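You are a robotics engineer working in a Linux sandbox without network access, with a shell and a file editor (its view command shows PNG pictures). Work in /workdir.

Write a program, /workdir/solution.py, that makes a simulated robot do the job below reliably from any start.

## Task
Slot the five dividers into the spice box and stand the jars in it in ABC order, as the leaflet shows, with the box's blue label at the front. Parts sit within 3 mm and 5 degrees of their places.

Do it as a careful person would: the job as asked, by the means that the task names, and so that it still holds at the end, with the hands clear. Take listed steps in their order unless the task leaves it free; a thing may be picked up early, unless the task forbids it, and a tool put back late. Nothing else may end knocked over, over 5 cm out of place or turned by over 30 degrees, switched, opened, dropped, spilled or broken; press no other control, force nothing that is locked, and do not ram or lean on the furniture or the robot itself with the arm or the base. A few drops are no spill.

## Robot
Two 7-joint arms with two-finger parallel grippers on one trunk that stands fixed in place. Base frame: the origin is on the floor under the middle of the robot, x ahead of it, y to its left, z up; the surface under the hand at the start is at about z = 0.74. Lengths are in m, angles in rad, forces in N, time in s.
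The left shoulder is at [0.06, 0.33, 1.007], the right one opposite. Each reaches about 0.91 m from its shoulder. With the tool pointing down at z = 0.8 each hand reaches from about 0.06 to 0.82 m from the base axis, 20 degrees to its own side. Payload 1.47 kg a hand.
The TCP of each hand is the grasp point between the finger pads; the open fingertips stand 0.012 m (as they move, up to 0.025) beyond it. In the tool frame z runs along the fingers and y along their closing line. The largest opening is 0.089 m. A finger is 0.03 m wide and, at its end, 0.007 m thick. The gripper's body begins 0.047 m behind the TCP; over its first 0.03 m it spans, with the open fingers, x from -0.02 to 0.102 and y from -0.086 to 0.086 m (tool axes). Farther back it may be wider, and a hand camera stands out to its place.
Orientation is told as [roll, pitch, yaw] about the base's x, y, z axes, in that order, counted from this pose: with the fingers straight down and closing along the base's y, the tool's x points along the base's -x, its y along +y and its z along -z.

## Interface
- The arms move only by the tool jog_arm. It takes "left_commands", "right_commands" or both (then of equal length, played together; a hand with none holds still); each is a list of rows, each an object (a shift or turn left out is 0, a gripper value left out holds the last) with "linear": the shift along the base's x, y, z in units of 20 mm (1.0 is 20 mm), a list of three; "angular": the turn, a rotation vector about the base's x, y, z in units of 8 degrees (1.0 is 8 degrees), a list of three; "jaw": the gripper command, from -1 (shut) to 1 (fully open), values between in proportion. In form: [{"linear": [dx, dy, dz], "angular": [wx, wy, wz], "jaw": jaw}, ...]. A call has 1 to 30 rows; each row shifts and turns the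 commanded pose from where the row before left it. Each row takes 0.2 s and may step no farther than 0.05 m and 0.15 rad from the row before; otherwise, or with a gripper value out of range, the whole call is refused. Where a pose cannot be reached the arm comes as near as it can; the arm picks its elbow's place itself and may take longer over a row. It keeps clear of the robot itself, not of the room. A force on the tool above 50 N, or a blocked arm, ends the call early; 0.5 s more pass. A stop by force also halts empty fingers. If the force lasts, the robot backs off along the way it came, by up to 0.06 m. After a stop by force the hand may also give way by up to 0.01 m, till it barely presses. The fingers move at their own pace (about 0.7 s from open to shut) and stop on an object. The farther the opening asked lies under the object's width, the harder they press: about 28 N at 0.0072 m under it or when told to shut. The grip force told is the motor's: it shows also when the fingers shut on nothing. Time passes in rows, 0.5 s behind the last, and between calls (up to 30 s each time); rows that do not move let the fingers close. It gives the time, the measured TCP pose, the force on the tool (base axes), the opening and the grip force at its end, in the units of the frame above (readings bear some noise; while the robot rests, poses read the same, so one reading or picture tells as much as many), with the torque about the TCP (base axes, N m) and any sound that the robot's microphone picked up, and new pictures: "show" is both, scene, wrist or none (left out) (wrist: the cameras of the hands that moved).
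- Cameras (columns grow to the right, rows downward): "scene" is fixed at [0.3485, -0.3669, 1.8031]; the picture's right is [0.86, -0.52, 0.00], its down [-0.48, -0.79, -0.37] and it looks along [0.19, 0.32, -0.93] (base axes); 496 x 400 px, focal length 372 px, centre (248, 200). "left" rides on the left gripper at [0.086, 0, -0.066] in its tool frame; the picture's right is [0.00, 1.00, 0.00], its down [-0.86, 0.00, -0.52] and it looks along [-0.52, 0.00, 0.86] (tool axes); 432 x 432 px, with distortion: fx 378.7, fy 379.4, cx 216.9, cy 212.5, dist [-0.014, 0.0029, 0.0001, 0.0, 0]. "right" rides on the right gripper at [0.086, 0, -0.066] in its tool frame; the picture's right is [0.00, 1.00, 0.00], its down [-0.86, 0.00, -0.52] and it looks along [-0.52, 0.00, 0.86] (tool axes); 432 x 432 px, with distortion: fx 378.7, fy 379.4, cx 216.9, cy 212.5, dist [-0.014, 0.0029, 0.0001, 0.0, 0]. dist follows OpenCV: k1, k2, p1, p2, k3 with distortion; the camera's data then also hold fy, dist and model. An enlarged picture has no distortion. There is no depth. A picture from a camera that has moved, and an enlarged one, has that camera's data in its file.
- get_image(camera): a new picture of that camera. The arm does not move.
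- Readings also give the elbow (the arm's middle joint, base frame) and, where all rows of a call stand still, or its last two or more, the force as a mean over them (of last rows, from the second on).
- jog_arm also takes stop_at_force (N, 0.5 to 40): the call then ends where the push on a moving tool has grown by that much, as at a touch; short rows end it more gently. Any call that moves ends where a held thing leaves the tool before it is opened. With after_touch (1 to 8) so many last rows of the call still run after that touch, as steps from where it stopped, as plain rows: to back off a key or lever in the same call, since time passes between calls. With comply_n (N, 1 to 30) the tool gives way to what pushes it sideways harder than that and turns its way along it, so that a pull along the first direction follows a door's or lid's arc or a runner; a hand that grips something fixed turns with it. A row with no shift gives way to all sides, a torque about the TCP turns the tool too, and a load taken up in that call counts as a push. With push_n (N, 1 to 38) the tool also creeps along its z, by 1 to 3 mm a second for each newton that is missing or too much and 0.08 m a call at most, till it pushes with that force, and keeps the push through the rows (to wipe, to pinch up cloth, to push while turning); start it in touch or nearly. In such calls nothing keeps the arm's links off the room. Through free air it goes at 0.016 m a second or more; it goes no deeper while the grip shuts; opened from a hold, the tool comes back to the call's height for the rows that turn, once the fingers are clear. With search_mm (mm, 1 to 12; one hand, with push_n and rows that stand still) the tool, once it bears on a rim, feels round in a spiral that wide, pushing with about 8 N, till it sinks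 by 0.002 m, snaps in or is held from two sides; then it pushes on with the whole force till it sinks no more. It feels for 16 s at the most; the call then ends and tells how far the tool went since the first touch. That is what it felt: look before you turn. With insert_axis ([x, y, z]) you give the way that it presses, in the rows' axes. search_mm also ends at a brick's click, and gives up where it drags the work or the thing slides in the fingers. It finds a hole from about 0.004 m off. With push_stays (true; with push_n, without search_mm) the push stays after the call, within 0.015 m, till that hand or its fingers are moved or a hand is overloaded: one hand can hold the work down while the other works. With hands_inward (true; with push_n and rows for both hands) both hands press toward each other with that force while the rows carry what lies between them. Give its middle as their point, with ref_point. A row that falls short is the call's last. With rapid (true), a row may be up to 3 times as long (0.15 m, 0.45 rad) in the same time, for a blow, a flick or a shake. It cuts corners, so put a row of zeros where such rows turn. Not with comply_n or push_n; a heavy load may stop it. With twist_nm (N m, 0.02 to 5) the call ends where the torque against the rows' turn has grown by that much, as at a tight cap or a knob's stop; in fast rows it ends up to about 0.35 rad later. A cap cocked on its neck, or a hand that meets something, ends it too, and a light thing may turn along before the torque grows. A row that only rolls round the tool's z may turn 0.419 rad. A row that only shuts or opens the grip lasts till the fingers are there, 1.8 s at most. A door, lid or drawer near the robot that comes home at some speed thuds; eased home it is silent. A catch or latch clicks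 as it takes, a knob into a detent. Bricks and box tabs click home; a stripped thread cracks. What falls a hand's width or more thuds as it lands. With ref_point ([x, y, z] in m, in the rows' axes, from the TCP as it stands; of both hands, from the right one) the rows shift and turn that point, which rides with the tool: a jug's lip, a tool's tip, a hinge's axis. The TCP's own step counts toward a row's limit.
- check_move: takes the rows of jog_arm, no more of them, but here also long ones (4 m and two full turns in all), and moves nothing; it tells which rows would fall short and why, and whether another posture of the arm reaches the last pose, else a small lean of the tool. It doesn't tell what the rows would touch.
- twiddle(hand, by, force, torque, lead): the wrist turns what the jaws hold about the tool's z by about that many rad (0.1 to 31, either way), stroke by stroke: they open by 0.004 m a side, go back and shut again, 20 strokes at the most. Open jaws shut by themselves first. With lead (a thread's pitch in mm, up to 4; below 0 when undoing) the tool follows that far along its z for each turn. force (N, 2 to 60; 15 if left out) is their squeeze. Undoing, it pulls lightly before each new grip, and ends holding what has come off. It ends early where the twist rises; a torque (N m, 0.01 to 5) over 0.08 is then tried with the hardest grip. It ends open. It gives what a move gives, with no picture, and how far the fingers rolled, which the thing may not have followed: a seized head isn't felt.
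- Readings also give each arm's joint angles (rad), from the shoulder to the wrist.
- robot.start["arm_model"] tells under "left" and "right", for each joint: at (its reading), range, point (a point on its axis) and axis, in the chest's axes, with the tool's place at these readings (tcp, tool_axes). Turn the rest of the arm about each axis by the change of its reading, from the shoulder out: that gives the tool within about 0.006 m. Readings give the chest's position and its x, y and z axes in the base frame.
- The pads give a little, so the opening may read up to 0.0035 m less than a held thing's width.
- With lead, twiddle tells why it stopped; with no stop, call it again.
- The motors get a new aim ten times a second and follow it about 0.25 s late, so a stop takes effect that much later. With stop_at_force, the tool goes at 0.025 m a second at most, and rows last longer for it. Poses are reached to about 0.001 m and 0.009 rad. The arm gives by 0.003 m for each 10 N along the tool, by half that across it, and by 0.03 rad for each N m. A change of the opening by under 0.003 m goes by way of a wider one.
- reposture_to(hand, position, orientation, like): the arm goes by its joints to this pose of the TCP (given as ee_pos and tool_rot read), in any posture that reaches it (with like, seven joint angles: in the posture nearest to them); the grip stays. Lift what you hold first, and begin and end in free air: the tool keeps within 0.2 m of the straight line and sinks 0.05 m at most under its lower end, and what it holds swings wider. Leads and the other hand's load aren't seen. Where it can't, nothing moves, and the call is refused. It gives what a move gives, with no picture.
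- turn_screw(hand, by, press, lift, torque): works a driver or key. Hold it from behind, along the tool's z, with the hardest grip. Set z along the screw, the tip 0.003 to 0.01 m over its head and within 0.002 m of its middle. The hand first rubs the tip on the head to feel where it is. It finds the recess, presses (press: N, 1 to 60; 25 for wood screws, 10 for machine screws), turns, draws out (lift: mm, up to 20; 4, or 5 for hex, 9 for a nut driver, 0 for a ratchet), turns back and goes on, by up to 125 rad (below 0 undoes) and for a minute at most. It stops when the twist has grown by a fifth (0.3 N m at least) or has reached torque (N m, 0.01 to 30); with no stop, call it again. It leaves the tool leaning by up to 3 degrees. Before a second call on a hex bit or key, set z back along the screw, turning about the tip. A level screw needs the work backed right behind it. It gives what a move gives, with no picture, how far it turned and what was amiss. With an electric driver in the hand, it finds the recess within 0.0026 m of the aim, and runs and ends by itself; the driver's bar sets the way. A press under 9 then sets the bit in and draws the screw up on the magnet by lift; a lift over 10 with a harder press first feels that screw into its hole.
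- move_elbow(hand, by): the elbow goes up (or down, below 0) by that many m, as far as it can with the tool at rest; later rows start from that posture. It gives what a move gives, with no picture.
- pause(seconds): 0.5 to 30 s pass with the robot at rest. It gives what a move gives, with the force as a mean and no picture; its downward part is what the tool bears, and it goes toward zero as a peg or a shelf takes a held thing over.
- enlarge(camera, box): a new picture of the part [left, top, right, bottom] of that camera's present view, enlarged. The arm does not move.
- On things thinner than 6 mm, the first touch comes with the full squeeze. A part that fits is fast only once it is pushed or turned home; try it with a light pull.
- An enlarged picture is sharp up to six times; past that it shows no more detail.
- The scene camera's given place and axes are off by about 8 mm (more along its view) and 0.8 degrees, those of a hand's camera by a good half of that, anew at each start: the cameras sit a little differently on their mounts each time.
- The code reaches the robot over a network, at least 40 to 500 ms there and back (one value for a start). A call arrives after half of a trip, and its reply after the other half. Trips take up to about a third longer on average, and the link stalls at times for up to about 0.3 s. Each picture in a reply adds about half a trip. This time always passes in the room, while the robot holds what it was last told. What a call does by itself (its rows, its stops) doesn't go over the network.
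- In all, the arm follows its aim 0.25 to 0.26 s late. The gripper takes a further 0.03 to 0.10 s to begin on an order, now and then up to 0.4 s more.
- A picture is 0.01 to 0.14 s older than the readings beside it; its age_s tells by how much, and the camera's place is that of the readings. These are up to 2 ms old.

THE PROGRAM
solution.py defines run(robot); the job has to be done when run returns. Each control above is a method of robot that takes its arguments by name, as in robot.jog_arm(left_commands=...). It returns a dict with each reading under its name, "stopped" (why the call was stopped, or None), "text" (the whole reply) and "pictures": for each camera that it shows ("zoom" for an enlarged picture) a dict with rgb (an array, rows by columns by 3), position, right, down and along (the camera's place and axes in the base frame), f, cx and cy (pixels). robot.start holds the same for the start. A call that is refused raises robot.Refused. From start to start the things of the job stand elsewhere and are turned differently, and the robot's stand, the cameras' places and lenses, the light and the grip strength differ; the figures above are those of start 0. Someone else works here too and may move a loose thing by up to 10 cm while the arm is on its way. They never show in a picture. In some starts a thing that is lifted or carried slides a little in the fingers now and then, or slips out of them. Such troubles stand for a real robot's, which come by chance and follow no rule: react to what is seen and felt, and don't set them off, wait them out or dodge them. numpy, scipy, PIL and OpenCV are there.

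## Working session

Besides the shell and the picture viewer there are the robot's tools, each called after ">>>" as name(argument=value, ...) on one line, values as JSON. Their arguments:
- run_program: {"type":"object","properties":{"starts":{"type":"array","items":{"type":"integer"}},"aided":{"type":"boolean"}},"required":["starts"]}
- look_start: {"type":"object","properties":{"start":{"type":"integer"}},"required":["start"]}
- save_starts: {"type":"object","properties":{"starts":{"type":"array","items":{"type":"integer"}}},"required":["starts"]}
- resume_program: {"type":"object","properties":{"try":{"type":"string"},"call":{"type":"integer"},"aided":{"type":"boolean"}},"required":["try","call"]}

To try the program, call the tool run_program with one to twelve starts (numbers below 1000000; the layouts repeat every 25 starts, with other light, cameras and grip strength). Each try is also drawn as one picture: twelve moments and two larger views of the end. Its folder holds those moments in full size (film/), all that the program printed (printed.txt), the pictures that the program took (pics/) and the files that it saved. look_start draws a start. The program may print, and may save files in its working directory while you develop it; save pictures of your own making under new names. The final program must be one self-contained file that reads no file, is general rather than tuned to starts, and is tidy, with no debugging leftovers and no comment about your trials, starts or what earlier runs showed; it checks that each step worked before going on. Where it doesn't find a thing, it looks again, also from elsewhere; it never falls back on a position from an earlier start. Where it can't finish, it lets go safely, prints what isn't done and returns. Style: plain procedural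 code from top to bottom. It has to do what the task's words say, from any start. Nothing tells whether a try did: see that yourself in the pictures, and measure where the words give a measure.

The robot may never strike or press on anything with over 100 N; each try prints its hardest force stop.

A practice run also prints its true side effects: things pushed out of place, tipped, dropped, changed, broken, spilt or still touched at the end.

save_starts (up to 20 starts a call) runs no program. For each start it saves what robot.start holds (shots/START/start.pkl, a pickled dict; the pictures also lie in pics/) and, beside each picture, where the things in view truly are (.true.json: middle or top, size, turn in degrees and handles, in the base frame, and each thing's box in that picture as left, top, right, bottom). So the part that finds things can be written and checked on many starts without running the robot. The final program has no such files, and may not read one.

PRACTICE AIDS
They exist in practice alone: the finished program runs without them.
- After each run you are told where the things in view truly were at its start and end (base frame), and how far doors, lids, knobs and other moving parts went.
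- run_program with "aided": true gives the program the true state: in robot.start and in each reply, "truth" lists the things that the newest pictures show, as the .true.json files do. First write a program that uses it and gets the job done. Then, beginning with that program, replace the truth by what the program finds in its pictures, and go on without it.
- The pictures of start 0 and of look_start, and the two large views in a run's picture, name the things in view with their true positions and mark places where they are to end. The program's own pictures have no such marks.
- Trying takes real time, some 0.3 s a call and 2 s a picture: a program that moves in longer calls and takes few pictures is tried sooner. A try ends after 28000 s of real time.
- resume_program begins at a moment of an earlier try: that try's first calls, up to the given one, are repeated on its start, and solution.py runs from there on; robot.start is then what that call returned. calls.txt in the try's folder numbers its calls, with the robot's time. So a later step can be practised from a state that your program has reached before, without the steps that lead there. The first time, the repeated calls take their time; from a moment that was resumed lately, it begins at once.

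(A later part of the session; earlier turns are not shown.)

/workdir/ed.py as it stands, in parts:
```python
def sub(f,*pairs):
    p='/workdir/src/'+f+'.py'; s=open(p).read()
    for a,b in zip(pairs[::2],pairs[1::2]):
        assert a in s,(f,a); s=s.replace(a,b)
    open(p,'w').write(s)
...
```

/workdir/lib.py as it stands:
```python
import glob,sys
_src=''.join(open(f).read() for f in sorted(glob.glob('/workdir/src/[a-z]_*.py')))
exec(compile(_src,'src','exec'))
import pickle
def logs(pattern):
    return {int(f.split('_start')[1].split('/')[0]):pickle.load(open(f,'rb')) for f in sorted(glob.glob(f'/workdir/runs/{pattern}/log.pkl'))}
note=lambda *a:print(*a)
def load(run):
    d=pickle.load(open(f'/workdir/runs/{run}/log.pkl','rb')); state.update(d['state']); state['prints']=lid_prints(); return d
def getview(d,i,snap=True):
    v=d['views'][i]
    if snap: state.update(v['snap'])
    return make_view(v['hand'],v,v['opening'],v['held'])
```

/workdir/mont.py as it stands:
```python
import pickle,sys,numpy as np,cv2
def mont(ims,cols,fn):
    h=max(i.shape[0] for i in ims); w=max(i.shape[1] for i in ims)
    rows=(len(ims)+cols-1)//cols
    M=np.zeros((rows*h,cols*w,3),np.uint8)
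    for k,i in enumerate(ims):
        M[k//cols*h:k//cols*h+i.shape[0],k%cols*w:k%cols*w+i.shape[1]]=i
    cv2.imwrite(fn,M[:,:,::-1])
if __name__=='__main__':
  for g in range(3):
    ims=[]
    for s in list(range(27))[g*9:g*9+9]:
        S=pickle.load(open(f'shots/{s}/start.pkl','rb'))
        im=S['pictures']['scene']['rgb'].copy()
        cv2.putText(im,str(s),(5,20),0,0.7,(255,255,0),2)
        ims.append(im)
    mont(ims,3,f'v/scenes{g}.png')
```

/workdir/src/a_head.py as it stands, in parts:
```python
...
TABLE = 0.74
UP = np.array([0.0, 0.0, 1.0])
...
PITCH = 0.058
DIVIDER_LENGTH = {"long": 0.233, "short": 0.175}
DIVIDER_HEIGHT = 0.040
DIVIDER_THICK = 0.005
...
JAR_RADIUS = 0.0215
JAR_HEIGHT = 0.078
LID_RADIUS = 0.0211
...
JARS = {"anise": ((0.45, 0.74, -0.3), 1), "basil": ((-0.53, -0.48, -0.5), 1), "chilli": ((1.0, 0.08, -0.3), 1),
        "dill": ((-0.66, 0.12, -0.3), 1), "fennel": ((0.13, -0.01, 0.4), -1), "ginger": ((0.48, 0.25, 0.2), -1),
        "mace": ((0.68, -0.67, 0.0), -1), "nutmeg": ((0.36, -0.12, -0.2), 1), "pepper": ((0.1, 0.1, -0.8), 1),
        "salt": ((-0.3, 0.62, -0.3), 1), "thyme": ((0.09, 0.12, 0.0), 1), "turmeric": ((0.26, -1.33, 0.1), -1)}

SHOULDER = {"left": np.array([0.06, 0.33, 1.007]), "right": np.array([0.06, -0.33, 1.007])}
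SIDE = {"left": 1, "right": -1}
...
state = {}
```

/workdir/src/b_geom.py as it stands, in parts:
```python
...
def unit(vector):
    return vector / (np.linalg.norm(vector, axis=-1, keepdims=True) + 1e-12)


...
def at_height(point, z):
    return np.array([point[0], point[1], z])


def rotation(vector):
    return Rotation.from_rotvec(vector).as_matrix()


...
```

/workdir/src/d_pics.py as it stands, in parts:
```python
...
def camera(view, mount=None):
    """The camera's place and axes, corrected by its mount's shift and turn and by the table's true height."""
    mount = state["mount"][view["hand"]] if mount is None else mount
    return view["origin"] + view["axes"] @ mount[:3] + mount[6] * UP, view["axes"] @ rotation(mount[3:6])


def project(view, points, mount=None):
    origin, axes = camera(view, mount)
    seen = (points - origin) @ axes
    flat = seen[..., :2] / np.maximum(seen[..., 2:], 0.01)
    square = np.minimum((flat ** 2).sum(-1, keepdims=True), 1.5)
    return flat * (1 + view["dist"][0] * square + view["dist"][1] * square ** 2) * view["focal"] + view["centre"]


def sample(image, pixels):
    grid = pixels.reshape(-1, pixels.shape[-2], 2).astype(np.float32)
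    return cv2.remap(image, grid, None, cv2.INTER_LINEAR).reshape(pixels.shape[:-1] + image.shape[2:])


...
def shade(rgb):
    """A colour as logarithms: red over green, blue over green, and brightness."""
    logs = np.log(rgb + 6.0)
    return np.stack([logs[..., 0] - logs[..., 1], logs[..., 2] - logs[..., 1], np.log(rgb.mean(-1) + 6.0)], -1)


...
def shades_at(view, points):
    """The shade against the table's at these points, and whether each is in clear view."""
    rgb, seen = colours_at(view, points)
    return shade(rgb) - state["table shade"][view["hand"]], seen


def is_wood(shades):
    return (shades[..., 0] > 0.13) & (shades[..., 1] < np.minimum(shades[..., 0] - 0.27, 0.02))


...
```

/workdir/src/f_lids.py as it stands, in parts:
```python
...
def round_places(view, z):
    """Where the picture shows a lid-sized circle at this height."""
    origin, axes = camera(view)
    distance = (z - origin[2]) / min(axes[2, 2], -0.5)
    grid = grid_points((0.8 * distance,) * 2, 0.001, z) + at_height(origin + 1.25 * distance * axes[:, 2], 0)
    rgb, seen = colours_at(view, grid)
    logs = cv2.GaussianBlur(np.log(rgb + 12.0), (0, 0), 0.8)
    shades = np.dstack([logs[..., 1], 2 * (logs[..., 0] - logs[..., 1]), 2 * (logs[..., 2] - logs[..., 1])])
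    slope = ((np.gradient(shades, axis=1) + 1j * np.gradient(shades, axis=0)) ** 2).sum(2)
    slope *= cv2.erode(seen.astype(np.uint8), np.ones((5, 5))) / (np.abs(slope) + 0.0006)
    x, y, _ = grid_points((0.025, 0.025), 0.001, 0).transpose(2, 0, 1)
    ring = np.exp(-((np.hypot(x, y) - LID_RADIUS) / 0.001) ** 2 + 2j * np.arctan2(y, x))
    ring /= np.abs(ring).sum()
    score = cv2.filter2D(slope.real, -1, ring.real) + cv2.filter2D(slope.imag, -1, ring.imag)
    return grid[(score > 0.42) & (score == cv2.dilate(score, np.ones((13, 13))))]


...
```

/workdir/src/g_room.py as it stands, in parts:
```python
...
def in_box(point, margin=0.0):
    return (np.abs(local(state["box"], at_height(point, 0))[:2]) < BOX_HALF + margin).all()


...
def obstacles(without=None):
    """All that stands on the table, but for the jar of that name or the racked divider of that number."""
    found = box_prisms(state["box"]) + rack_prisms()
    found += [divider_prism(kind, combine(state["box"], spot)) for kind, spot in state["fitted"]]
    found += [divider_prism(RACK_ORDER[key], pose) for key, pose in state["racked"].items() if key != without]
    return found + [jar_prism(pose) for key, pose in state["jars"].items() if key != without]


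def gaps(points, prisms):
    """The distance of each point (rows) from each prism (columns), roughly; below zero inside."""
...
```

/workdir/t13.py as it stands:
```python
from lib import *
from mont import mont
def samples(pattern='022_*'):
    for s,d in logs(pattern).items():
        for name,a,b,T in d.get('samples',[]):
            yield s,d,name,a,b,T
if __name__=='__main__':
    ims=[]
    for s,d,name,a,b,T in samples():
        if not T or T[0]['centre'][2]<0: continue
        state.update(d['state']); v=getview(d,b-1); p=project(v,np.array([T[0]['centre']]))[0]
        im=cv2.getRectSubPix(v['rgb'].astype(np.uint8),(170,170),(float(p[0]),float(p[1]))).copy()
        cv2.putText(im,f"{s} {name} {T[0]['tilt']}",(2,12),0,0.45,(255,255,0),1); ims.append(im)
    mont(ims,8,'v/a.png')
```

>>> run_program(starts=[225,226,227,228,235,240], aided=true)

```text
start 225: the program ran to its end; ended at 315 s after 146 calls; force stops 0; side effects: none; picture: runs/024_start225/film.png
truly, at the start (base frame, m): spice box middle [0.623, -0.129, 0.766], turned 153.0 degrees; long divider middle [0.605, -0.427, 0.766], turned -102.0 degrees; long divider middle [0.527, -0.411, 0.766], turned -102.0 degrees; short divider middle [0.488, -0.403, 0.766], turned -102.0 degrees; short divider middle [0.566, -0.419, 0.766], turned -102.0 degrees; short divider middle [0.644, -0.435, 0.766], turned -102.0 degrees; anise jar middle [0.639, 0.228, 0.779], turned -104.0 degrees; basil jar middle [0.808, 0.104, 0.779], turned -105.0 degrees; chilli jar middle [0.545, 0.303, 0.779], turned -87.0 degrees; dill jar middle [0.632, 0.078, 0.779], turned -93.0 degrees; fennel jar middle [0.757, 0.314, 0.779], turned -69.0 degrees; ginger jar middle [0.534, 0.057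, 0.779], turned 175.0 degrees; mace jar middle [0.66, 0.309, 0.779], turned -73.0 degrees; nutmeg jar middle [0.43, 0.13, 0.779], turned -109.0 degrees; pepper jar middle [0.73, 0.102, 0.779], turned -79.0 degrees; salt jar middle [0.619, 0.152, 0.779], turned -121.0 degrees
truly, at the end (base frame, m): spice box middle [0.432, -0.107, 0.766], turned -91.0 degrees; long divider middle [0.597, -0.415, 0.78], turned -101.0 degrees; long divider middle [0.525, -0.411, 0.766], turned -102.0 degrees; short divider middle [0.483, -0.389, 0.78], turned -104.0 degrees; short divider middle [0.437, -0.14, 0.776], turned -168.0 degrees; short divider middle [0.634, -0.425, 0.78], turned -104.0 degrees; anise jar middle [0.639, 0.228, 0.779], turned -104.0 degrees; basil jar middle [0.808, 0.104, 0.779], turned -105.0 degrees; chilli jar middle [0.545, 0.303, 0.779], turned -87.0 degrees; dill jar middle [0.632, 0.078, 0.779], turned -93.0 degrees; fennel jar middle [0.757, 0.314, 0.779], turned -69.0 degrees; ginger jar middle [0.534, 0.057, 0.779], turned 175.0 degrees; mace jar middle [0.66, 0.309, 0.779], turned -73.0 degrees; nutmeg jar middle [0.43, 0.13, 0.779], turned -109.0 degrees; pepper jar middle [0.73, 0.102, 0.779], turned -79.0 degrees; salt jar middle [0.619, 0.152, 0.779], turned -121.0 degrees

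start 226: the program ran to its end; ended at 410 s after 194 calls; force stops 0; side effects: none; picture: runs/024_start226/film.png
truly, at the start (base frame, m): spice box middle [0.62, -0.105, 0.766], turned -88.0 degrees; long divider middle [0.537, -0.399, 0.766], turned -118.0 degrees; long divider middle [0.466, -0.362, 0.766], turned -118.0 degrees; short divider middle [0.431, -0.343, 0.766], turned -118.0 degrees; short divider middle [0.502, -0.381, 0.766], turned -118.0 degrees; short divider middle [0.573, -0.418, 0.766], turned -118.0 degrees; anise jar middle [0.641, 0.243, 0.779], turned 81.0 degrees; basil jar middle [0.759, 0.152, 0.779], turned -36.0 degrees; chilli jar middle [0.481, 0.292, 0.779], turned -140.0 degrees; dill jar middle [0.644, 0.067, 0.779], turned -110.0 degrees; fennel jar middle [0.816, 0.263, 0.779], turned -60.0 degrees; ginger jar middle [0.457, 0.026, 0.779], turned -82.0 degrees; mace jar middle [0.603, 0.355, 0.779], turned -87.0 degrees; nutmeg jar middle [0.474, 0.182, 0.779], turned -65.0 degrees; pepper jar middle [0.712, 0.074, 0.779], turned -104.0 degrees; salt jar middle [0.57, 0.078, 0.779], turned -96.0 degrees
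truly, at the end (base frame, m): spice box middle [0.456, -0.081, 0.766], turned -90.0 degrees; long divider middle [0.426, -0.08, 0.772], turned -90.0 degrees; long divider middle [0.484, -0.08, 0.772], turned -90.0 degrees; short divider middle [0.408, -0.302, 0.742], turned -122.0 degrees; short divider middle [0.458, -0.098, 0.794], turned -172.0 degrees; short divider middle [0.529, -0.277, 0.757], turned -139.0 degrees; anise jar middle [0.641, 0.243, 0.779], turned 81.0 degrees; basil jar middle [0.759, 0.152, 0.779], turned -36.0 degrees; chilli jar middle [0.481, 0.292, 0.779], turned -140.0 degrees; dill jar middle [0.644, 0.067, 0.779], turned -110.0 degrees; fennel jar middle [0.816, 0.263, 0.779], turned -60.0 degrees; ginger jar middle [0.3, -0.1, 0.779], turned -81.0 degrees; mace jar middle [0.603, 0.355, 0.779], turned -87.0 degrees; nutmeg jar middle [0.474, 0.182, 0.779], turned -65.0 degrees; pepper jar middle [0.712, 0.074, 0.779], turned -104.0 degrees; salt jar middle [0.57, 0.078, 0.779], turned -96.0 degrees

start 227: the program ran to its end; ended at 351 s after 169 calls; force stops 0; side effects: none; picture: runs/024_start227/film.png
truly, at the start (base frame, m): spice box middle [0.691, -0.124, 0.766], turned -84.0 degrees; long divider middle [0.684, -0.441, 0.766], turned -113.0 degrees; long divider middle [0.611, -0.409, 0.766], turned -113.0 degrees; short divider middle [0.574, -0.393, 0.766], turned -113.0 degrees; short divider middle [0.648, -0.425, 0.766], turned -113.0 degrees; short divider middle [0.721, -0.456, 0.766], turned -113.0 degrees; anise jar middle [0.682, 0.242, 0.779], turned -91.0 degrees; basil jar middle [0.803, 0.158, 0.779], turned -99.0 degrees; chilli jar middle [0.61, 0.325, 0.779], turned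 47.0 degrees; dill jar middle [0.684, 0.073, 0.779], turned -103.0 degrees; fennel jar middle [0.843, 0.222, 0.779], turned -90.0 degrees; ginger jar middle [0.534, 0.086, 0.779], turned -84.0 degrees; mace jar middle [0.756, 0.315, 0.779], turned -111.0 degrees; nutmeg jar middle [0.614, 0.234, 0.779], turned -122.0 degrees; pepper jar middle [0.791, 0.082, 0.779], turned -134.0 degrees; salt jar middle [0.608, 0.082, 0.779], turned -96.0 degrees
truly, at the end (base frame, m): spice box middle [0.457, -0.081, 0.766], turned -90.0 degrees; long divider middle [0.428, -0.081, 0.772], turned -90.0 degrees; long divider middle [0.486, -0.082, 0.772], turned -90.0 degrees; short divider middle [0.537, -0.256, 0.742], turned -151.0 degrees; short divider middle [0.542, -0.235, 0.747], turned -166.0 degrees; short divider middle [0.595, -0.287, 0.742], turned -143.0 degrees; anise jar middle [0.682, 0.242, 0.779], turned -91.0 degrees; basil jar middle [0.803, 0.158, 0.779], turned -99.0 degrees; chilli jar middle [0.61, 0.325, 0.779], turned 47.0 degrees; dill jar middle [0.684, 0.073, 0.779], turned -103.0 degrees; fennel jar middle [0.843, 0.222, 0.779], turned -90.0 degrees; ginger jar middle [0.534, 0.086, 0.779], turned -84.0 degrees; mace jar middle [0.756, 0.315, 0.779], turned -111.0 degrees; nutmeg jar middle [0.614, 0.234, 0.779], turned -122.0 degrees; pepper jar middle [0.791, 0.082, 0.779], turned -134.0 degrees; salt jar middle [0.608, 0.082, 0.779], turned -96.0 degrees

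start 228: the program ran to its end; ended at 408 s after 166 calls; force stops 0; side effects: none; picture: runs/024_start228/film.png
truly, at the start (base frame, m): spice box middle [0.574, -0.117, 0.766], turned -97.0 degrees; long divider middle [0.694, -0.405, 0.766], turned -102.0 degrees; long divider middle [0.615, -0.389, 0.766], turned -102.0 degrees; short divider middle [0.576, -0.381, 0.766], turned -102.0 degrees; short divider middle [0.654, -0.397, 0.766], turned -102.0 degrees; short divider middle [0.733, -0.413, 0.766], turned -102.0 degrees; anise jar middle [0.645, 0.241, 0.779], turned -79.0 degrees; basil jar middle [0.73, 0.144, 0.779], turned -118.0 degrees; chilli jar middle [0.431, 0.227, 0.779], turned -76.0 degrees; dill jar middle [0.632, 0.072, 0.779], turned -75.0 degrees; fennel jar middle [0.849, 0.226, 0.779], turned -98.0 degrees; ginger jar middle [0.52, 0.082, 0.779], turned -116.0 degrees; mace jar middle [0.558, 0.328, 0.779], turned -80.0 degrees; nutmeg jar middle [0.568, 0.225, 0.779], turned -120.0 degrees; pepper jar middle [0.768, 0.025, 0.779], turned -102.0 degrees; salt jar middle [0.635, 0.151, 0.779], turned -114.0 degrees
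truly, at the end (base frame, m): spice box middle [0.453, -0.08, 0.766], turned -91.0 degrees; long divider middle [0.425, -0.079, 0.772], turned -91.0 degrees; long divider middle [0.483, -0.08, 0.772], turned -91.0 degrees; short divider middle [0.496, -0.169, 0.794], turned -143.0 degrees; short divider middle [0.476, -0.11, 0.797], turned -169.0 degrees; short divider middle [0.564, -0.249, 0.76], turned -149.0 degrees; anise jar middle [0.645, 0.241, 0.779], turned -79.0 degrees; basil jar middle [0.73, 0.144, 0.779], turned -118.0 degrees; chilli jar middle [0.431, 0.227, 0.779], turned -76.0 degrees; dill jar middle [0.632, 0.072, 0.779], turned -75.0 degrees; fennel jar middle [0.849, 0.226, 0.779], turned -98.0 degrees; ginger jar middle [0.52, 0.082, 0.779], turned -116.0 degrees; mace jar middle [0.558, 0.328, 0.779], turned -80.0 degrees; nutmeg jar middle [0.568, 0.225, 0.779], turned -120.0 degrees; pepper jar middle [0.768, 0.025, 0.779], turned -102.0 degrees; salt jar middle [0.635, 0.151, 0.779], turned -114.0 degrees

start 235: the program ran to its end; ended at 414 s after 173 calls; force stops 0; side effects: none; picture: runs/024_start235/film.png
truly, at the start (base frame, m): spice box middle [0.653, -0.074, 0.766], turned -94.0 degrees; long divider middle [0.564, -0.383, 0.766], turned -116.0 degrees; long divider middle [0.492, -0.348, 0.766], turned -116.0 degrees; short divider middle [0.456, -0.33, 0.766], turned -116.0 degrees; short divider middle [0.528, -0.365, 0.766], turned -116.0 degrees; short divider middle [0.6, -0.401, 0.766], turned -116.0 degrees; anise jar middle [0.635, 0.285, 0.779], turned -85.0 degrees; basil jar middle [0.723, 0.194, 0.779], turned -96.0 degrees; chilli jar middle [0.474, 0.321, 0.779], turned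 -90.0 degrees; dill jar middle [0.624, 0.1, 0.779], turned -101.0 degrees; fennel jar middle [0.849, 0.34, 0.779], turned -64.0 degrees; ginger jar middle [0.474, 0.021, 0.779], turned -125.0 degrees; mace jar middle [0.593, 0.404, 0.779], turned 171.0 degrees; nutmeg jar middle [0.549, 0.305, 0.779], turned -106.0 degrees; pepper jar middle [0.728, 0.101, 0.779], turned -122.0 degrees; salt jar middle [0.629, 0.18, 0.779], turned -102.0 degrees
truly, at the end (base frame, m): spice box middle [0.487, -0.052, 0.766], turned -91.0 degrees; long divider middle [0.457, -0.051, 0.772], turned -91.0 degrees; long divider middle [0.516, -0.052, 0.772], turned -91.0 degrees; short divider middle [0.455, -0.312, 0.78], turned -119.0 degrees; short divider middle [0.508, -0.236, 0.742], turned 180.0 degrees; short divider middle [0.538, -0.18, 0.76], turned 179.0 degrees; anise jar middle [0.635, 0.285, 0.779], turned -85.0 degrees; basil jar middle [0.723, 0.194, 0.779], turned -96.0 degrees; chilli jar middle [0.474, 0.321, 0.779], turned -90.0 degrees; dill jar middle [0.624, 0.1, 0.779], turned -101.0 degrees; fennel jar middle [0.849, 0.34, 0.779], turned -64.0 degrees; ginger jar middle [0.461, 0.14, 0.779], turned -125.0 degrees; mace jar middle [0.593, 0.404, 0.779], turned 171.0 degrees; nutmeg jar middle [0.549, 0.305, 0.779], turned -106.0 degrees; pepper jar middle [0.728, 0.101, 0.779], turned -122.0 degrees; salt jar middle [0.629, 0.18, 0.779], turned -102.0 degrees

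start 240: the program ran to its end; ended at 372 s after 162 calls; force stops 0; side effects: none; picture: runs/024_start240/film.png
truly, at the start (base frame, m): spice box middle [0.637, 0.035, 0.766], turned -90.0 degrees; long divider middle [0.606, -0.282, 0.766], turned -119.0 degrees; long divider middle [0.536, -0.244, 0.766], turned -119.0 degrees; short divider middle [0.501, -0.224, 0.766], turned -119.0 degrees; short divider middle [0.571, -0.263, 0.766], turned -119.0 degrees; short divider middle [0.641, -0.302, 0.766], turned -119.0 degrees; anise jar middle [0.645, 0.389, 0.779], turned -179.0 degrees; basil jar middle [0.747, 0.309, 0.779], turned -110.0 degrees; chilli jar middle [0.525, 0.476, 0.779], turned -127.0 degrees; dill jar middle [0.616, 0.213, 0.779], turned -109.0 degrees; fennel jar middle [0.828, 0.372, 0.779], turned -50.0 degrees; ginger jar middle [0.462, 0.224, 0.779], turned 9.0 degrees; mace jar middle [0.602, 0.505, 0.779], turned -75.0 degrees; nutmeg jar middle [0.454, 0.362, 0.779], turned -139.0 degrees; pepper jar middle [0.722, 0.231, 0.779], turned -102.0 degrees; salt jar middle [0.632, 0.309, 0.779], turned -137.0 degrees
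truly, at the end (base frame, m): spice box middle [0.532, 0.009, 0.766], turned -90.0 degrees; long divider middle [0.503, 0.009, 0.772], turned -90.0 degrees; long divider middle [0.56, 0.01, 0.772], turned -90.0 degrees; short divider middle [0.516, 0.011, 0.794], turned -163.0 degrees; short divider middle [0.539, -0.047, 0.794], turned -162.0 degrees; short divider middle [0.601, -0.202, 0.762], turned -129.0 degrees; anise jar middle [0.645, 0.389, 0.779], turned -179.0 degrees; basil jar middle [0.747, 0.309, 0.779], turned -110.0 degrees; chilli jar middle [0.525, 0.476, 0.779], turned -127.0 degrees; dill jar middle [0.616, 0.213, 0.779], turned -109.0 degrees; fennel jar middle [0.828, 0.372, 0.779], turned -50.0 degrees; ginger jar middle [0.462, 0.224, 0.779], turned 9.0 degrees; mace jar middle [0.602, 0.505, 0.779], turned -75.0 degrees; nutmeg jar middle [0.454, 0.362, 0.779], turned -139.0 degrees; pepper jar middle [0.722, 0.231, 0.779], turned -102.0 degrees; salt jar middle [0.632, 0.309, 0.779], turned -137.0 degrees
```

```bash
cd /workdir && cat > t16.py <<'E'
from lib import *
from mont import mont
def dsamples(pattern='024_*'):
    for s,d in logs(pattern).items():
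        for kind,a,b,at in d.get('samples',[]):
            yield s,d,kind,a,b,at
if __name__=='__main__':
    ims=[]
    for k,(s,d,kind,a,b,at) in enumerate(dsamples()):
        im=d['views'][a+1]['rgb'][30:370,46:386].copy(); cv2.putText(im,f"{k} {s} {kind}",(2,12),0,0.45,(255,255,0),1); ims.append(cv2.resize(im,(290,290),interpolation=cv2.INTER_AREA))
    mont(ims,5,'v/a.png')
    print([t for t in d['views'][a+1]['truth'] if 'div' in t['name']])
E
python t16.py; grep -h DROP runs/024_*/notes.txt | cut -c1-220
```

```text
[{'name': 'long divider', 'centre': [0.503, 0.009, 0.772], 'size': [0.233, 0.005, 0.04], 'yaw': -90.0, 'tilt': 0, 'foot_top_z': [0.752, 0.792]}, {'name': 'long divider', 'centre': [0.56, 0.01, 0.772], 'size': [0.233, 0.005, 0.04], 'yaw': -90.0, 'tilt': 0, 'foot_top_z': [0.752, 0.792]}, {'name': 'short divider', 'centre': [0.516, 0.011, 0.794], 'size': [0.175, 0.005, 0.04], 'yaw': -163.0, 'tilt': 90, 'foot_top_z': [0.792, 0.797]}, {'name': 'short divider', 'centre': [0.539, -0.047, 0.794], 'size': [0.175, 0.005, 0.04], 'yaw': -162.0, 'tilt': 90, 'foot_top_z': [0.792, 0.797]}, {'name': 'short divider', 'centre': [0.601, -0.202, 0.762], 'size': [0.175, 0.005, 0.04], 'yaw': -129.0, 'tilt': 90, 'foot_top_z': [0.76, 0.765]}]
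[158 c64 v21] DROP long [ 0.528 -0.412  0.89 ] []
[192 c82 v27] DROP long [ 0.557 -0.352  0.874] []
[228 c102 v33] DROP short [ 0.47  -0.314  0.872] []
[269 c122 v39] DROP short [ 0.433 -0.103  0.874] [('short divider', [0.437, -0.14, 0.776], 93, -168.0)]
[301 c140 v45] DROP short [ 0.588 -0.366  0.874] [('short divider', [0.437, -0.14, 0.776], 93, -168.0)]
[317 c146 v40] DROP short [ 0.438 -0.254  0.876] [('short divider', [0.428, -0.321, 0.774], 9, -123.0)]
[354 c166 v46] DROP short [ 0.456 -0.08   0.875] [('short divider', [0.428, -0.321, 0.774], 9, -123.0), ('short divider', [0.458, -0.098, 0.794], 90, -172.0)]
[389 c186 v52] DROP short [ 0.498 -0.241  0.876] [('short divider', [0.408, -0.302, 0.742], 90, -122.0), ('short divider', [0.458, -0.098, 0.794], 90, -172.0), ('short divider', [0.529, -0.277, 0.757], 94, -139.0)]
[272 c127 v37] DROP short [ 0.502 -0.165  0.874] [('short divider', [0.523, -0.233, 0.759], 20, -149.0)]
[305 c145 v43] DROP short [ 0.499 -0.157  0.875] [('short divider', [0.537, -0.256, 0.742], 90, -151.0), ('short divider', [0.544, -0.237, 0.747], 90, -169.0)]
[338 c163 v49] DROP short [ 0.551 -0.253  0.875] [('short divider', [0.537, -0.256, 0.742], 90, -151.0), ('short divider', [0.542, -0.235, 0.747], 90, -166.0), ('short divider', [0.595, -0.287, 0.742], 90, -143.0)]
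[315 c122 v33] DROP short [ 0.482 -0.106  0.875] [('short divider', [0.496, -0.169, 0.794], 90, -143.0)]
[356 c142 v39] DROP short [ 0.45  -0.08   0.877] [('short divider', [0.496, -0.169, 0.794], 90, -143.0), ('short divider', [0.476, -0.11, 0.797], 91, -169.0)]
[393 c160 v45] DROP short [ 0.513 -0.197  0.878] [('short divider', [0.496, -0.169, 0.794], 90, -143.0), ('short divider', [0.476, -0.11, 0.797], 91, -169.0)]
[319 c129 v36] DROP short [ 0.464 -0.243  0.875] []
[357 c147 v42] DROP short [ 0.498 -0.136  0.876] [('short divider', [0.508, -0.236, 0.742], 90, 180.0)]
[398 c167 v48] DROP short [ 0.497 -0.137  0.876] [('short divider', [0.508, -0.236, 0.742], 90, 180.0)]
[293 c119 v33] DROP short [0.531 0.06  0.876] [('short divider', [0.516, 0.011, 0.794], 90, -163.0)]
[325 c136 v39] DROP short [ 0.535 -0.001  0.878] [('short divider', [0.516, 0.011, 0.794], 90, -163.0), ('short divider', [0.539, -0.047, 0.794], 90, -162.0)]
[359 c156 v45] DROP short [ 0.578 -0.15   0.875] [('short divider', [0.516, 0.011, 0.794], 90, -163.0), ('short divider', [0.539, -0.047, 0.794], 90, -162.0), ('short divider', [0.601, -0.202, 0.762], 90, -129.0)]
```

View /workdir/v/a.png

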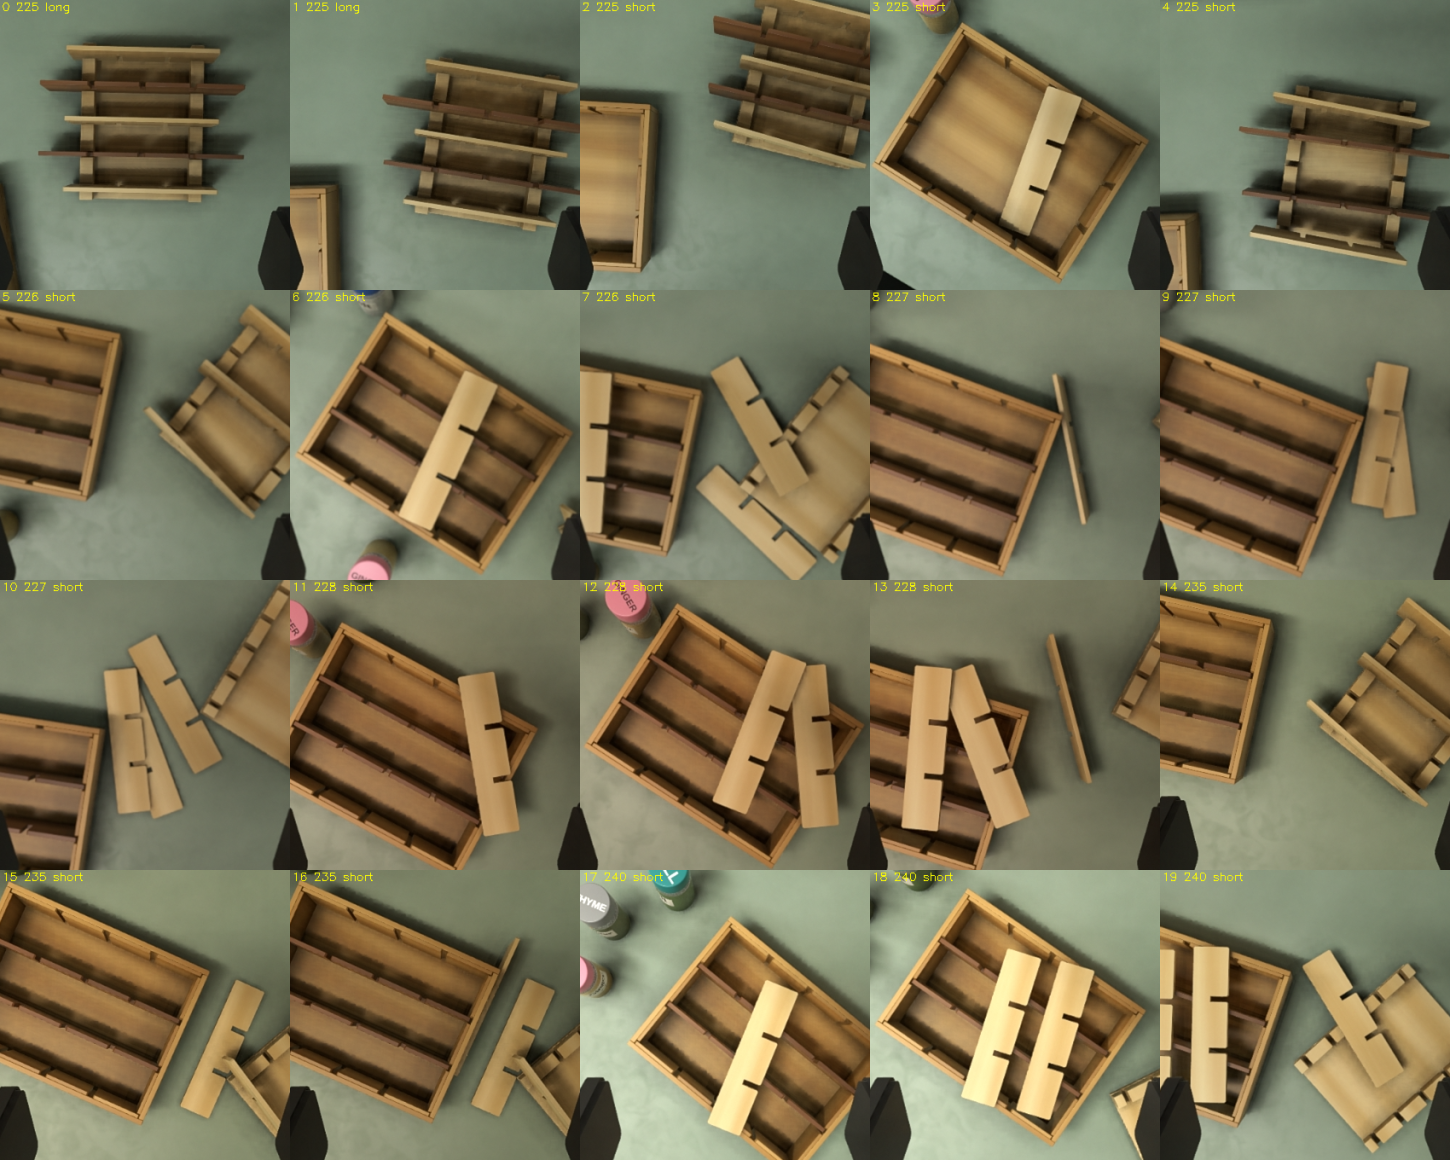

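```bash
cd /workdir && cat > t17.py <<'E'
from lib import *
import collections
res=collections.defaultdict(list)
for s,d in logs('023_*').items():
    state.update(d['state'])
    for i,v in enumerate(d['views']):
        if not v['tag'].startswith('take_jar'): continue
        view=getview(d,i)
        for name,pose in state['jars'].items():
            if in_box(pose): continue
            o=camera(view)[0]; c=at_height(pose,TABLE)
            n=unit((o-c)*[1,1,0]); 
            if unit(o-c)@n<0.35: continue
            side=np.cross(n,UP)
            pts=np.array([c+z*UP+JAR_RADIUS*(n*math.cos(a)+side*math.sin(a)) for z in (0.006,0.010,0.014,0.046) for a in (-.5,-.25,0,.25,.5)])
            # occlusion by other jars
            ray=pts[:,None]+np.linspace(0.02,0.4,12)[None,:,None]*(o-pts)[:,None]
            if gaps(ray.reshape(-1,3),obstacles(name)).min()<0.002: continue
            sh,seen=shades_at(view,pts[None])
            if seen.all(): res[name].append(np.median(sh[0],0))
for n in JARS: 
    r=np.array(res[n]); print(n,len(r),np.median(r,0).round(2),(1.48*np.median(np.abs(r-np.median(r,0)),0)).round(2)) if len(r) else print(n,0)
E
python t17.py
```

```text
anise 9 [ 0.12 -0.17 -1.23] [0.02 0.04 0.06]
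basil 9 [-0.06 -0.23 -1.18] [0.01 0.06 0.06]
chilli 11 [ 0.42 -0.06 -1.01] [0.09 0.02 0.11]
dill 9 [-0.06 -0.26 -1.08] [0.01 0.04 0.09]
fennel 8 [ 0.07 -0.35 -0.94] [0.01 0.04 0.11]
ginger 13 [ 0.22 -0.3  -0.81] [0.03 0.07 0.33]
mace 16 [ 0.43 -0.39 -1.04] [0.06 0.15 0.16]
nutmeg 14 [ 0.23 -0.15 -1.21] [0.05 0.07 0.16]
pepper 11 [ 0.02 -0.06 -1.47] [0.01 0.02 0.06]
salt 22 [ 0.07 -0.01 -0.61] [0.01 0.01 0.13]
thyme 23 [ 0.03 -0.24 -1.17] [0.02 0.04 0.19]
turmeric 19 [ 0.33 -0.61 -0.87] [0.04 0.16 0.1 ]
```

```bash
cd /workdir && cat > src/g_spot.py <<'E'
# ---------------------------------------------------------------- finding a part that has fallen

def plate_model(kind):
    """A divider's edges as rows of point, direction and the normals of the two faces, and spots on its faces."""
    half, (x, y, z) = np.array([DIVIDER_LENGTH[kind], DIVIDER_THICK, DIVIDER_HEIGHT]) / 2, np.eye(3)
    edges, spots = [], []
    for face, sign in itertools.product((y, -y), (1, -1)):
        edges += [(half * (t * x + face + sign * z), x, face, sign * z) for t in np.linspace(-0.92, 0.92, 8)]
        edges += [(half * (sign * x + face + t * z), z, face, sign * x) for t in np.linspace(-0.7, 0.7, 4)]
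        for notch, depth in itertools.product(*NOTCHES[kind]):
            edges.append((half * face + (notch + sign * 0.0027) * x + depth * z, z, face, face))
        spots += [half * (t * x + face + 0.6 * sign * z) for t in (-0.88, 0.15, 0.88)]
    return {"edges": np.array(edges), "paints": [(WOODS[kind], np.array(spots))], "half": half, "round": False}


def jar_model(name):
    """The same for a jar, with x from its foot to its lid and y toward the camera."""
    (x, y, z), half = np.eye(3), np.array([JAR_HEIGHT / 2, JAR_RADIUS, JAR_RADIUS])
    edges = [(t * x + sign * JAR_RADIUS * z, x, y, y) for t in np.r_[-0.033:0.016:0.008, 0.026, 0.034] for sign in (1, -1)]
    for angle in np.radians(np.arange(15, 360, 30)):
        out = math.sin(angle) * y + math.cos(angle) * z
        for t, radius, other in ((-0.039, 0.0195, -x), (0.013, JAR_RADIUS, out), (0.023, LID_RADIUS, out), (0.039, 0.0205, x)):
            edges.append((t * x + radius * out, np.cross(x, out), out, other))
    around = [JAR_RADIUS * (math.cos(angle) * y + math.sin(angle) * z) for angle in (-0.8, 0.0, 0.8)]
    parts = (JARS[name][0], (0.031,)), (SPICES[name], (-0.030, 0.008))
    paints = [(colour, np.array([t * x + out for t in places for out in around])) for colour, places in parts]
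    return {"edges": np.array(edges), "paints": paints, "half": half, "round": True}


def edge_field(view):
    """The picture's edges as complex numbers of twice their normal's angle, one long at their crest."""
    slope = edge_slopes(view["rgb"]) * cv2.erode(view["clear"], np.ones((3, 3)))
    return slope / (cv2.dilate(np.abs(slope), np.ones((3, 3))) + 0.001)


def likeness(view, colour):
    """How like this shade each pixel is, from -1 to 1, whether it lies in light or shadow."""
    shades = shade(cv2.blur(view["rgb"], (3, 3))) - state["table shade"][view["hand"]]
    wanted = np.array(colour[:2])
    depth = np.clip(shades[..., :2] @ wanted / (wanted @ wanted), 0.6, 1.6)
    misfit = np.dstack([shades[..., :2] - depth[..., None] * wanted, 0.15 * (shades[..., 2] - colour[2])])
    allowed = 0.1 + 0.15 * np.linalg.norm(wanted)
    return (view["clear"] * (2 / (1 + (misfit ** 2).sum(2) / allowed ** 2) - 1)).astype(np.float32)


def pose_scores(sights, model, centres, axes):
    """How well poses of a part (its middles and its axes) fit the edges and colours in these views."""
    total = 0.0
    for view, field, paints in sights:
        sight, facing = unit(camera(view)[0] - centres), axes
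        if model["round"]:
            across = unit(np.cross(axes[..., 0], sight))
            facing = np.stack([axes[..., 0], np.cross(across, axes[..., 0]), across], -1)
        to_base, sight = facing.transpose(0, 2, 1), (sight[:, None] @ facing)[:, 0]
        points = centres[:, None] + model["edges"][:, 0] @ to_base
        pixels = project(view, points)
        along = (project(view, points + 0.001 * model["edges"][:, 1] @ to_base) - pixels) @ [1, 1j]
        weight = np.abs(along) * ((sight @ model["edges"][:, 2].T > 0) | (sight @ model["edges"][:, 3].T > 0))
        agree = -(sample(field, pixels) @ [1, 1j] * np.exp(-2j * np.angle(along))).real
        total += (weight * agree).sum(1) / weight.sum(1)
        for paint, (_, spots) in zip(paints, model["paints"]):
            total += 0.3 / len(paints) * sample(paint, project(view, centres[:, None] + spots @ to_base)).mean(1)
    return total / len(sights)


def sunk(model, centres, axes, prisms):
    """How deep each pose puts the part into the table or into these obstacles."""
    half = model["half"]
    spine = centres[:, None] + np.linspace(-0.8, 0.8, 5)[:, None] * half[0] * axes[:, None, :, 0]
    inside = half[1] - gaps(spine.reshape(-1, 3), prisms).min(1).reshape(-1, 5).mean(1)
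    reach = np.abs(axes[:, 2]) * half
    below = TABLE - centres[:, 2] + reach[:, 0] + (np.hypot(*reach[:, 1:].T) if model["round"] else reach[:, 1:].sum(1))
    return np.maximum(inside - 0.4 * half[1], 0) + np.maximum(below, 0)


def edge_guesses(view, field, paints, model, random, count=20000):
    """Random poses that lay one of the part's long edges on an edge in the picture, beside its colour."""
    weight = np.abs(field) ** 2 * (cv2.dilate(np.max(paints, 0), np.ones((9, 9))) + 1.05) ** 2
    rows, columns = np.divmod(random.choice(weight.size, count, p=(weight / weight.sum()).ravel()), weight.shape[1])
    origin, axes = camera(view)
    rays = np.c_[(np.c_[columns, rows] - view["centre"]) / view["focal"], np.ones(count)] @ axes.T
    angle = np.angle(cv2.blur(field.real, (5, 5)) + 1j * cv2.blur(field.imag, (5, 5)))[rows, columns] / 2
    level = unit(np.cross(np.cross(rays, np.c_[-np.sin(angle), np.cos(angle)] @ axes[:, :2].T), UP))
    tilt = random.normal(0, 0.8 if model["round"] else 0.15, (count, 1)) * random.integers(2, size=(count, 1))
    long = unit(np.cos(tilt) * level + np.sin(tilt) * unit(rays)) * random.choice([-1, 1], (count, 1))
    flat = unit(np.cross(long, UP)) * random.choice([-1, 1], (count, 1))
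    on_edge = (random.random((count, 1)) < (0.0 if model["round"] else 0.4))
    wide = np.where(on_edge, np.cross(flat, long) * np.sign(np.cross(flat, long)[:, 2:]), flat)
    height = TABLE + model["half"][1] + random.random(count) ** 2 * (0.12 if model["round"] else 0.09)
    points = origin + rays * ((height - origin[2]) / np.minimum(rays[:, 2], -0.1))[:, None]
    centres = points + random.uniform(-1, 1, (count, 1)) * model["half"][0] * long - model["half"][2] * wide
    return centres, np.stack([long, np.cross(wide, long), wide], -1)


def nudged(centres, axes, size, model, random):
    """Poses shifted and turned at random, in a few of their six ways each, and now and then turned over."""
    count = len(centres)
    steps = size * random.normal(size=(count, 6)) * (random.random((count, 6)) < 0.45) * [3, 2, 1, 3, 1, 1.5]
    turns = steps[:, 3:] / model["half"][[2, 0, 0]]
    turns += math.pi * np.eye(3)[random.integers(2, size=count)] * (random.random((count, 1)) < 0.06)
    return centres + (axes @ steps[:, :3, None])[..., 0], axes @ rotation(turns)


def locate(views, model, prisms):
    """The pose (middle, axes) in which a loose part fits these views best, and its score."""
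    random = np.random.default_rng(0)
    fields = [edge_field(view) for view in views]
    paints = [[likeness(view, colour) for colour, _ in model["paints"]] for view in views]
    guesses = [edge_guesses(*parts, model, random) for parts in zip(views, fields, paints)]
    centres, axes = (np.concatenate(part)[:, None] for part in zip(*guesses))
    for blur, kept, size in SEARCH_STAGES:
        sights = [(view, cv2.GaussianBlur(np.dstack([field.real, field.imag]), (0, 0), blur) * max(0.55 * blur, 1), paint)
                  for view, field, paint in zip(views, fields, paints)]
        for _ in range(6 if size else 1):
            if size:
                more = nudged(np.repeat(centres[:, 0], 2400 // len(centres), 0), np.repeat(axes[:, 0], 2400 // len(centres), 0), size, model, random)
                centres, axes = (np.concatenate([old, new.reshape(len(old), -1, *new.shape[1:])], 1) for old, new in zip((centres, axes), more))
            flat = centres.reshape(-1, 3), axes.reshape(-1, 3, 3)
            scores = np.concatenate([pose_scores(sights, model, c, a) - 30 * sunk(model, c, a, prisms)
                                     for c, a in zip(*(np.array_split(part, len(part) // 2000 + 1) for part in flat))]).reshape(len(centres), -1)
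            best = np.arange(len(centres))[:, None], scores.argmax(1)[:, None]
            centres, axes, scores = centres[best], axes[best], scores[best][:, 0]
        order = np.argsort(-scores)[:kept]
        centres, axes, scores = centres[order], axes[order], scores[order]
    return (centres[0, 0], axes[0, 0]), scores[0]


E
cat > /tmp/p.py <<'E'
from ed import *
sub('a_head.py','''SHOULDER = {''','''SPICES = {"anise": (0.2, -0.3, -0.9), "basil": (-0.1, -0.45, -0.8), "chilli": (0.8, -0.1, -0.7), "dill": (-0.1, -0.45, -0.7),
          "fennel": (0.08, -0.45, -0.4), "ginger": (0.25, -0.4, -0.3), "mace": (0.6, -0.7, -0.4), "nutmeg": (0.35, -0.25, -0.7),
          "pepper": (0.07, 0.0, -1.1), "salt": (0.1, 0.05, 0.0), "thyme": (0.04, -0.35, -0.7), "turmeric": (0.42, -1.0, -0.2)}
WOODS = {"long": (0.5, -0.15, -0.4), "short": (0.25, -0.25, 0.3)}
NOTCHES = {"long": ((-PITCH, 0.0, PITCH), (0.006, 0.015)), "short": ((-PITCH / 2, PITCH / 2), (-0.004, -0.01, -0.016))}
SEARCH_STAGES = [(4.0, 300, 0.0), (4.0, 100, 0.003), (2.5, 40, 0.002), (1.5, 12, 0.001), (0.8, 4, 0.0005), (0.6, 1, 0.00025)]

SHOULDER = {''')
sub('f_lids.py','''    logs = cv2.GaussianBlur(np.log(rgb + 12.0), (0, 0), 0.8)
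    shades = np.dstack([logs[..., 1], 2 * (logs[..., 0] - logs[..., 1]), 2 * (logs[..., 2] - logs[..., 1])])
    slope = ((np.gradient(shades, axis=1) + 1j * np.gradient(shades, axis=0)) ** 2).sum(2)
''','''    slope = edge_slopes(rgb)
''')
sub('d_pics.py','''def is_wood(''','''def edge_slopes(rgb):
    """How steeply brightness and colour change, squared, as complex numbers of twice the slope's angle."""
    logs = cv2.GaussianBlur(np.log(rgb + 12.0), (0, 0), 0.8)
    shades = np.dstack([logs[..., 1], 2 * (logs[..., 0] - logs[..., 1]), 2 * (logs[..., 2] - logs[..., 1])])
    return ((np.gradient(shades, axis=1) + 1j * np.gradient(shades, axis=0)) ** 2).sum(2)


def is_wood(''')
E
cat ed.py; PYTHONPATH=/workdir python /tmp/p.py; nproc
cat > t18.py <<'E'
from t13 import *
import time,sys
from multiprocessing import Pool
cv2.setNumThreads(1)
S=[x for x in samples() if x[5] and x[5][0]['centre'][2]>0]
def draw(view,model,pose,size=150,c=None):
    centre,axes=pose; sight=unit(camera(view)[0]-centre)
    if model['round']:
        across=unit(np.cross(axes[:,0],sight)); axes=np.stack([axes[:,0],np.cross(across,axes[:,0]),across],-1)
    E=model['edges']; s=sight@axes; vis=(E[:,2]@s>0)|(E[:,3]@s>0)
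    px=project(view,centre+E[vis,0]@axes.T)
    im=view['rgb'].astype(np.uint8).copy()
    for p in px: cv2.circle(im,(int(round(p[0])),int(round(p[1]))),1,(0,255,255),-1)
    p=project(view,(centre+model['half'][0]*axes[:,0] if model['round'] else centre+model['half'][2]*axes[:,2])[None])[0]; cv2.circle(im,(int(p[0]),int(p[1])),3,(255,0,255),-1)
    p=project(view,(centre if c is None else c)[None])[0]
    return cv2.getRectSubPix(im,(size,size),(float(p[0]),float(p[1]))).copy()
def one(k):
    s,d,name,a,b,T=S[k]; state.update(d['state']); views=[getview(d,i) for i in range(b-3,b)]
    t=time.time(); model=jar_model(name); pose,score=locate(views,model,obstacles(name))
    c=np.array(T[0]['centre']); im=draw(views[-1],model,pose,150,c)
    cols=[]
    for v in views:
        sight=unit(camera(v)[0]-pose[0]); across=unit(np.cross(pose[1][:,0],sight)); A=np.stack([pose[1][:,0],np.cross(across,pose[1][:,0]),across],-1)
        cols.append([np.median(shades_at(v,(pose[0]+sp@A.T)[None])[0][0],0) for _,sp in model['paints']])
    cols=np.median(cols,0).round(2)
    cv2.putText(im,f"{k} {name} {score:.2f}",(2,12),0,0.45,(255,255,0),1)
    return im,f"{k} {s} {name:8} {score:.2f} err {(1000*(pose[0]-c)).round(1)} tilt {math.degrees(math.acos(pose[1][2,0])):.0f}/{T[0]['tilt']} t {time.time()-t:.1f} {cols[0]} {cols[1]}"
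if __name__=='__main__':
    np.set_printoptions(suppress=True)
    R=Pool(4).map(one,range(len(S)))
    for im,l in R: print(l)
    mont([r[0] for r in R],8,'v/a.png')
E
OMP_NUM_THREADS=1 python t18.py
```

```text
def sub(f,*pairs):
    p='/workdir/src/'+f+'.py'; s=open(p).read()
    for a,b in zip(pairs[::2],pairs[1::2]):
        assert a in s,(f,a); s=s.replace(a,b)
    open(p,'w').write(s)
def swap(f,start,end,new):
    p='/workdir/src/'+f+'.py'; s=open(p).read()
    i=s.index(start); j=len(s) if end is None else s.index(end,i+1)
    open(p,'w').write(s[:i]+new+s[j:])
2Traceback (most recent call last):
  File "/tmp/p.py", line 2, in <module>
    sub('a_head.py','''SHOULDER = {''','''SPICES = {"anise": (0.2, -0.3, -0.9), "basil": (-0.1, -0.45, -0.8), "chilli": (0.8, -0.1, -0.7), "dill": (-0.1, -0.45, -0.7),
    ~~~^^^^^^^^^^^^^^^^^^^^^^^^^^^^^^^^^^^^^^^^^^^^^^^^^^^^^^^^^^^^^^^^^^^^^^^^^^^^^^^^^^^^^^^^^^^^^^^^^^^^^^^^^^^^^^^^^^^^^^^^^^^^^^^^^^^^^^^^^^^^^^^^^^^^^^^^^^^^^^^^
              "fennel": (0.08, -0.45, -0.4), "ginger": (0.25, -0.4, -0.3), "mace": (0.6, -0.7, -0.4), "nutmeg": (0.35, -0.25, -0.7),
              ^^^^^^^^^^^^^^^^^^^^^^^^^^^^^^^^^^^^^^^^^^^^^^^^^^^^^^^^^^^^^^^^^^^^^^^^^^^^^^^^^^^^^^^^^^^^^^^^^^^^^^^^^^^^^^^^^^^^^^
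    ...<4 lines>...
    
    
    SHOULDER = {''')
    ^^^^^^^^^^^^^^^^
  File "/workdir/ed.py", line 2, in sub
    p='/workdir/src/'+f+'.py'; s=open(p).read()
                                 ~~~~^^^
FileNotFoundError: [Errno 2] No such file or directory: '/workdir/src/a_head.py.py'
multiprocessing.pool.RemoteTraceback: 
"""
Traceback (most recent call last):
  File "/workdir/t18.py", line 19, in one
    t=time.time(); model=jar_model(name); pose,score=locate(views,model,obstacles(name))
                         ~~~~~~~~~^^^^^^
  File "src", line 780, in jar_model
NameError: name 'SPICES' is not defined
"""

The above exception was the direct cause of the following exception:

Traceback (most recent call last):
  File "/workdir/t18.py", line 30, in <module>
    R=Pool(4).map(one,range(len(S)))
NameError: name 'SPICES' is not defined
```

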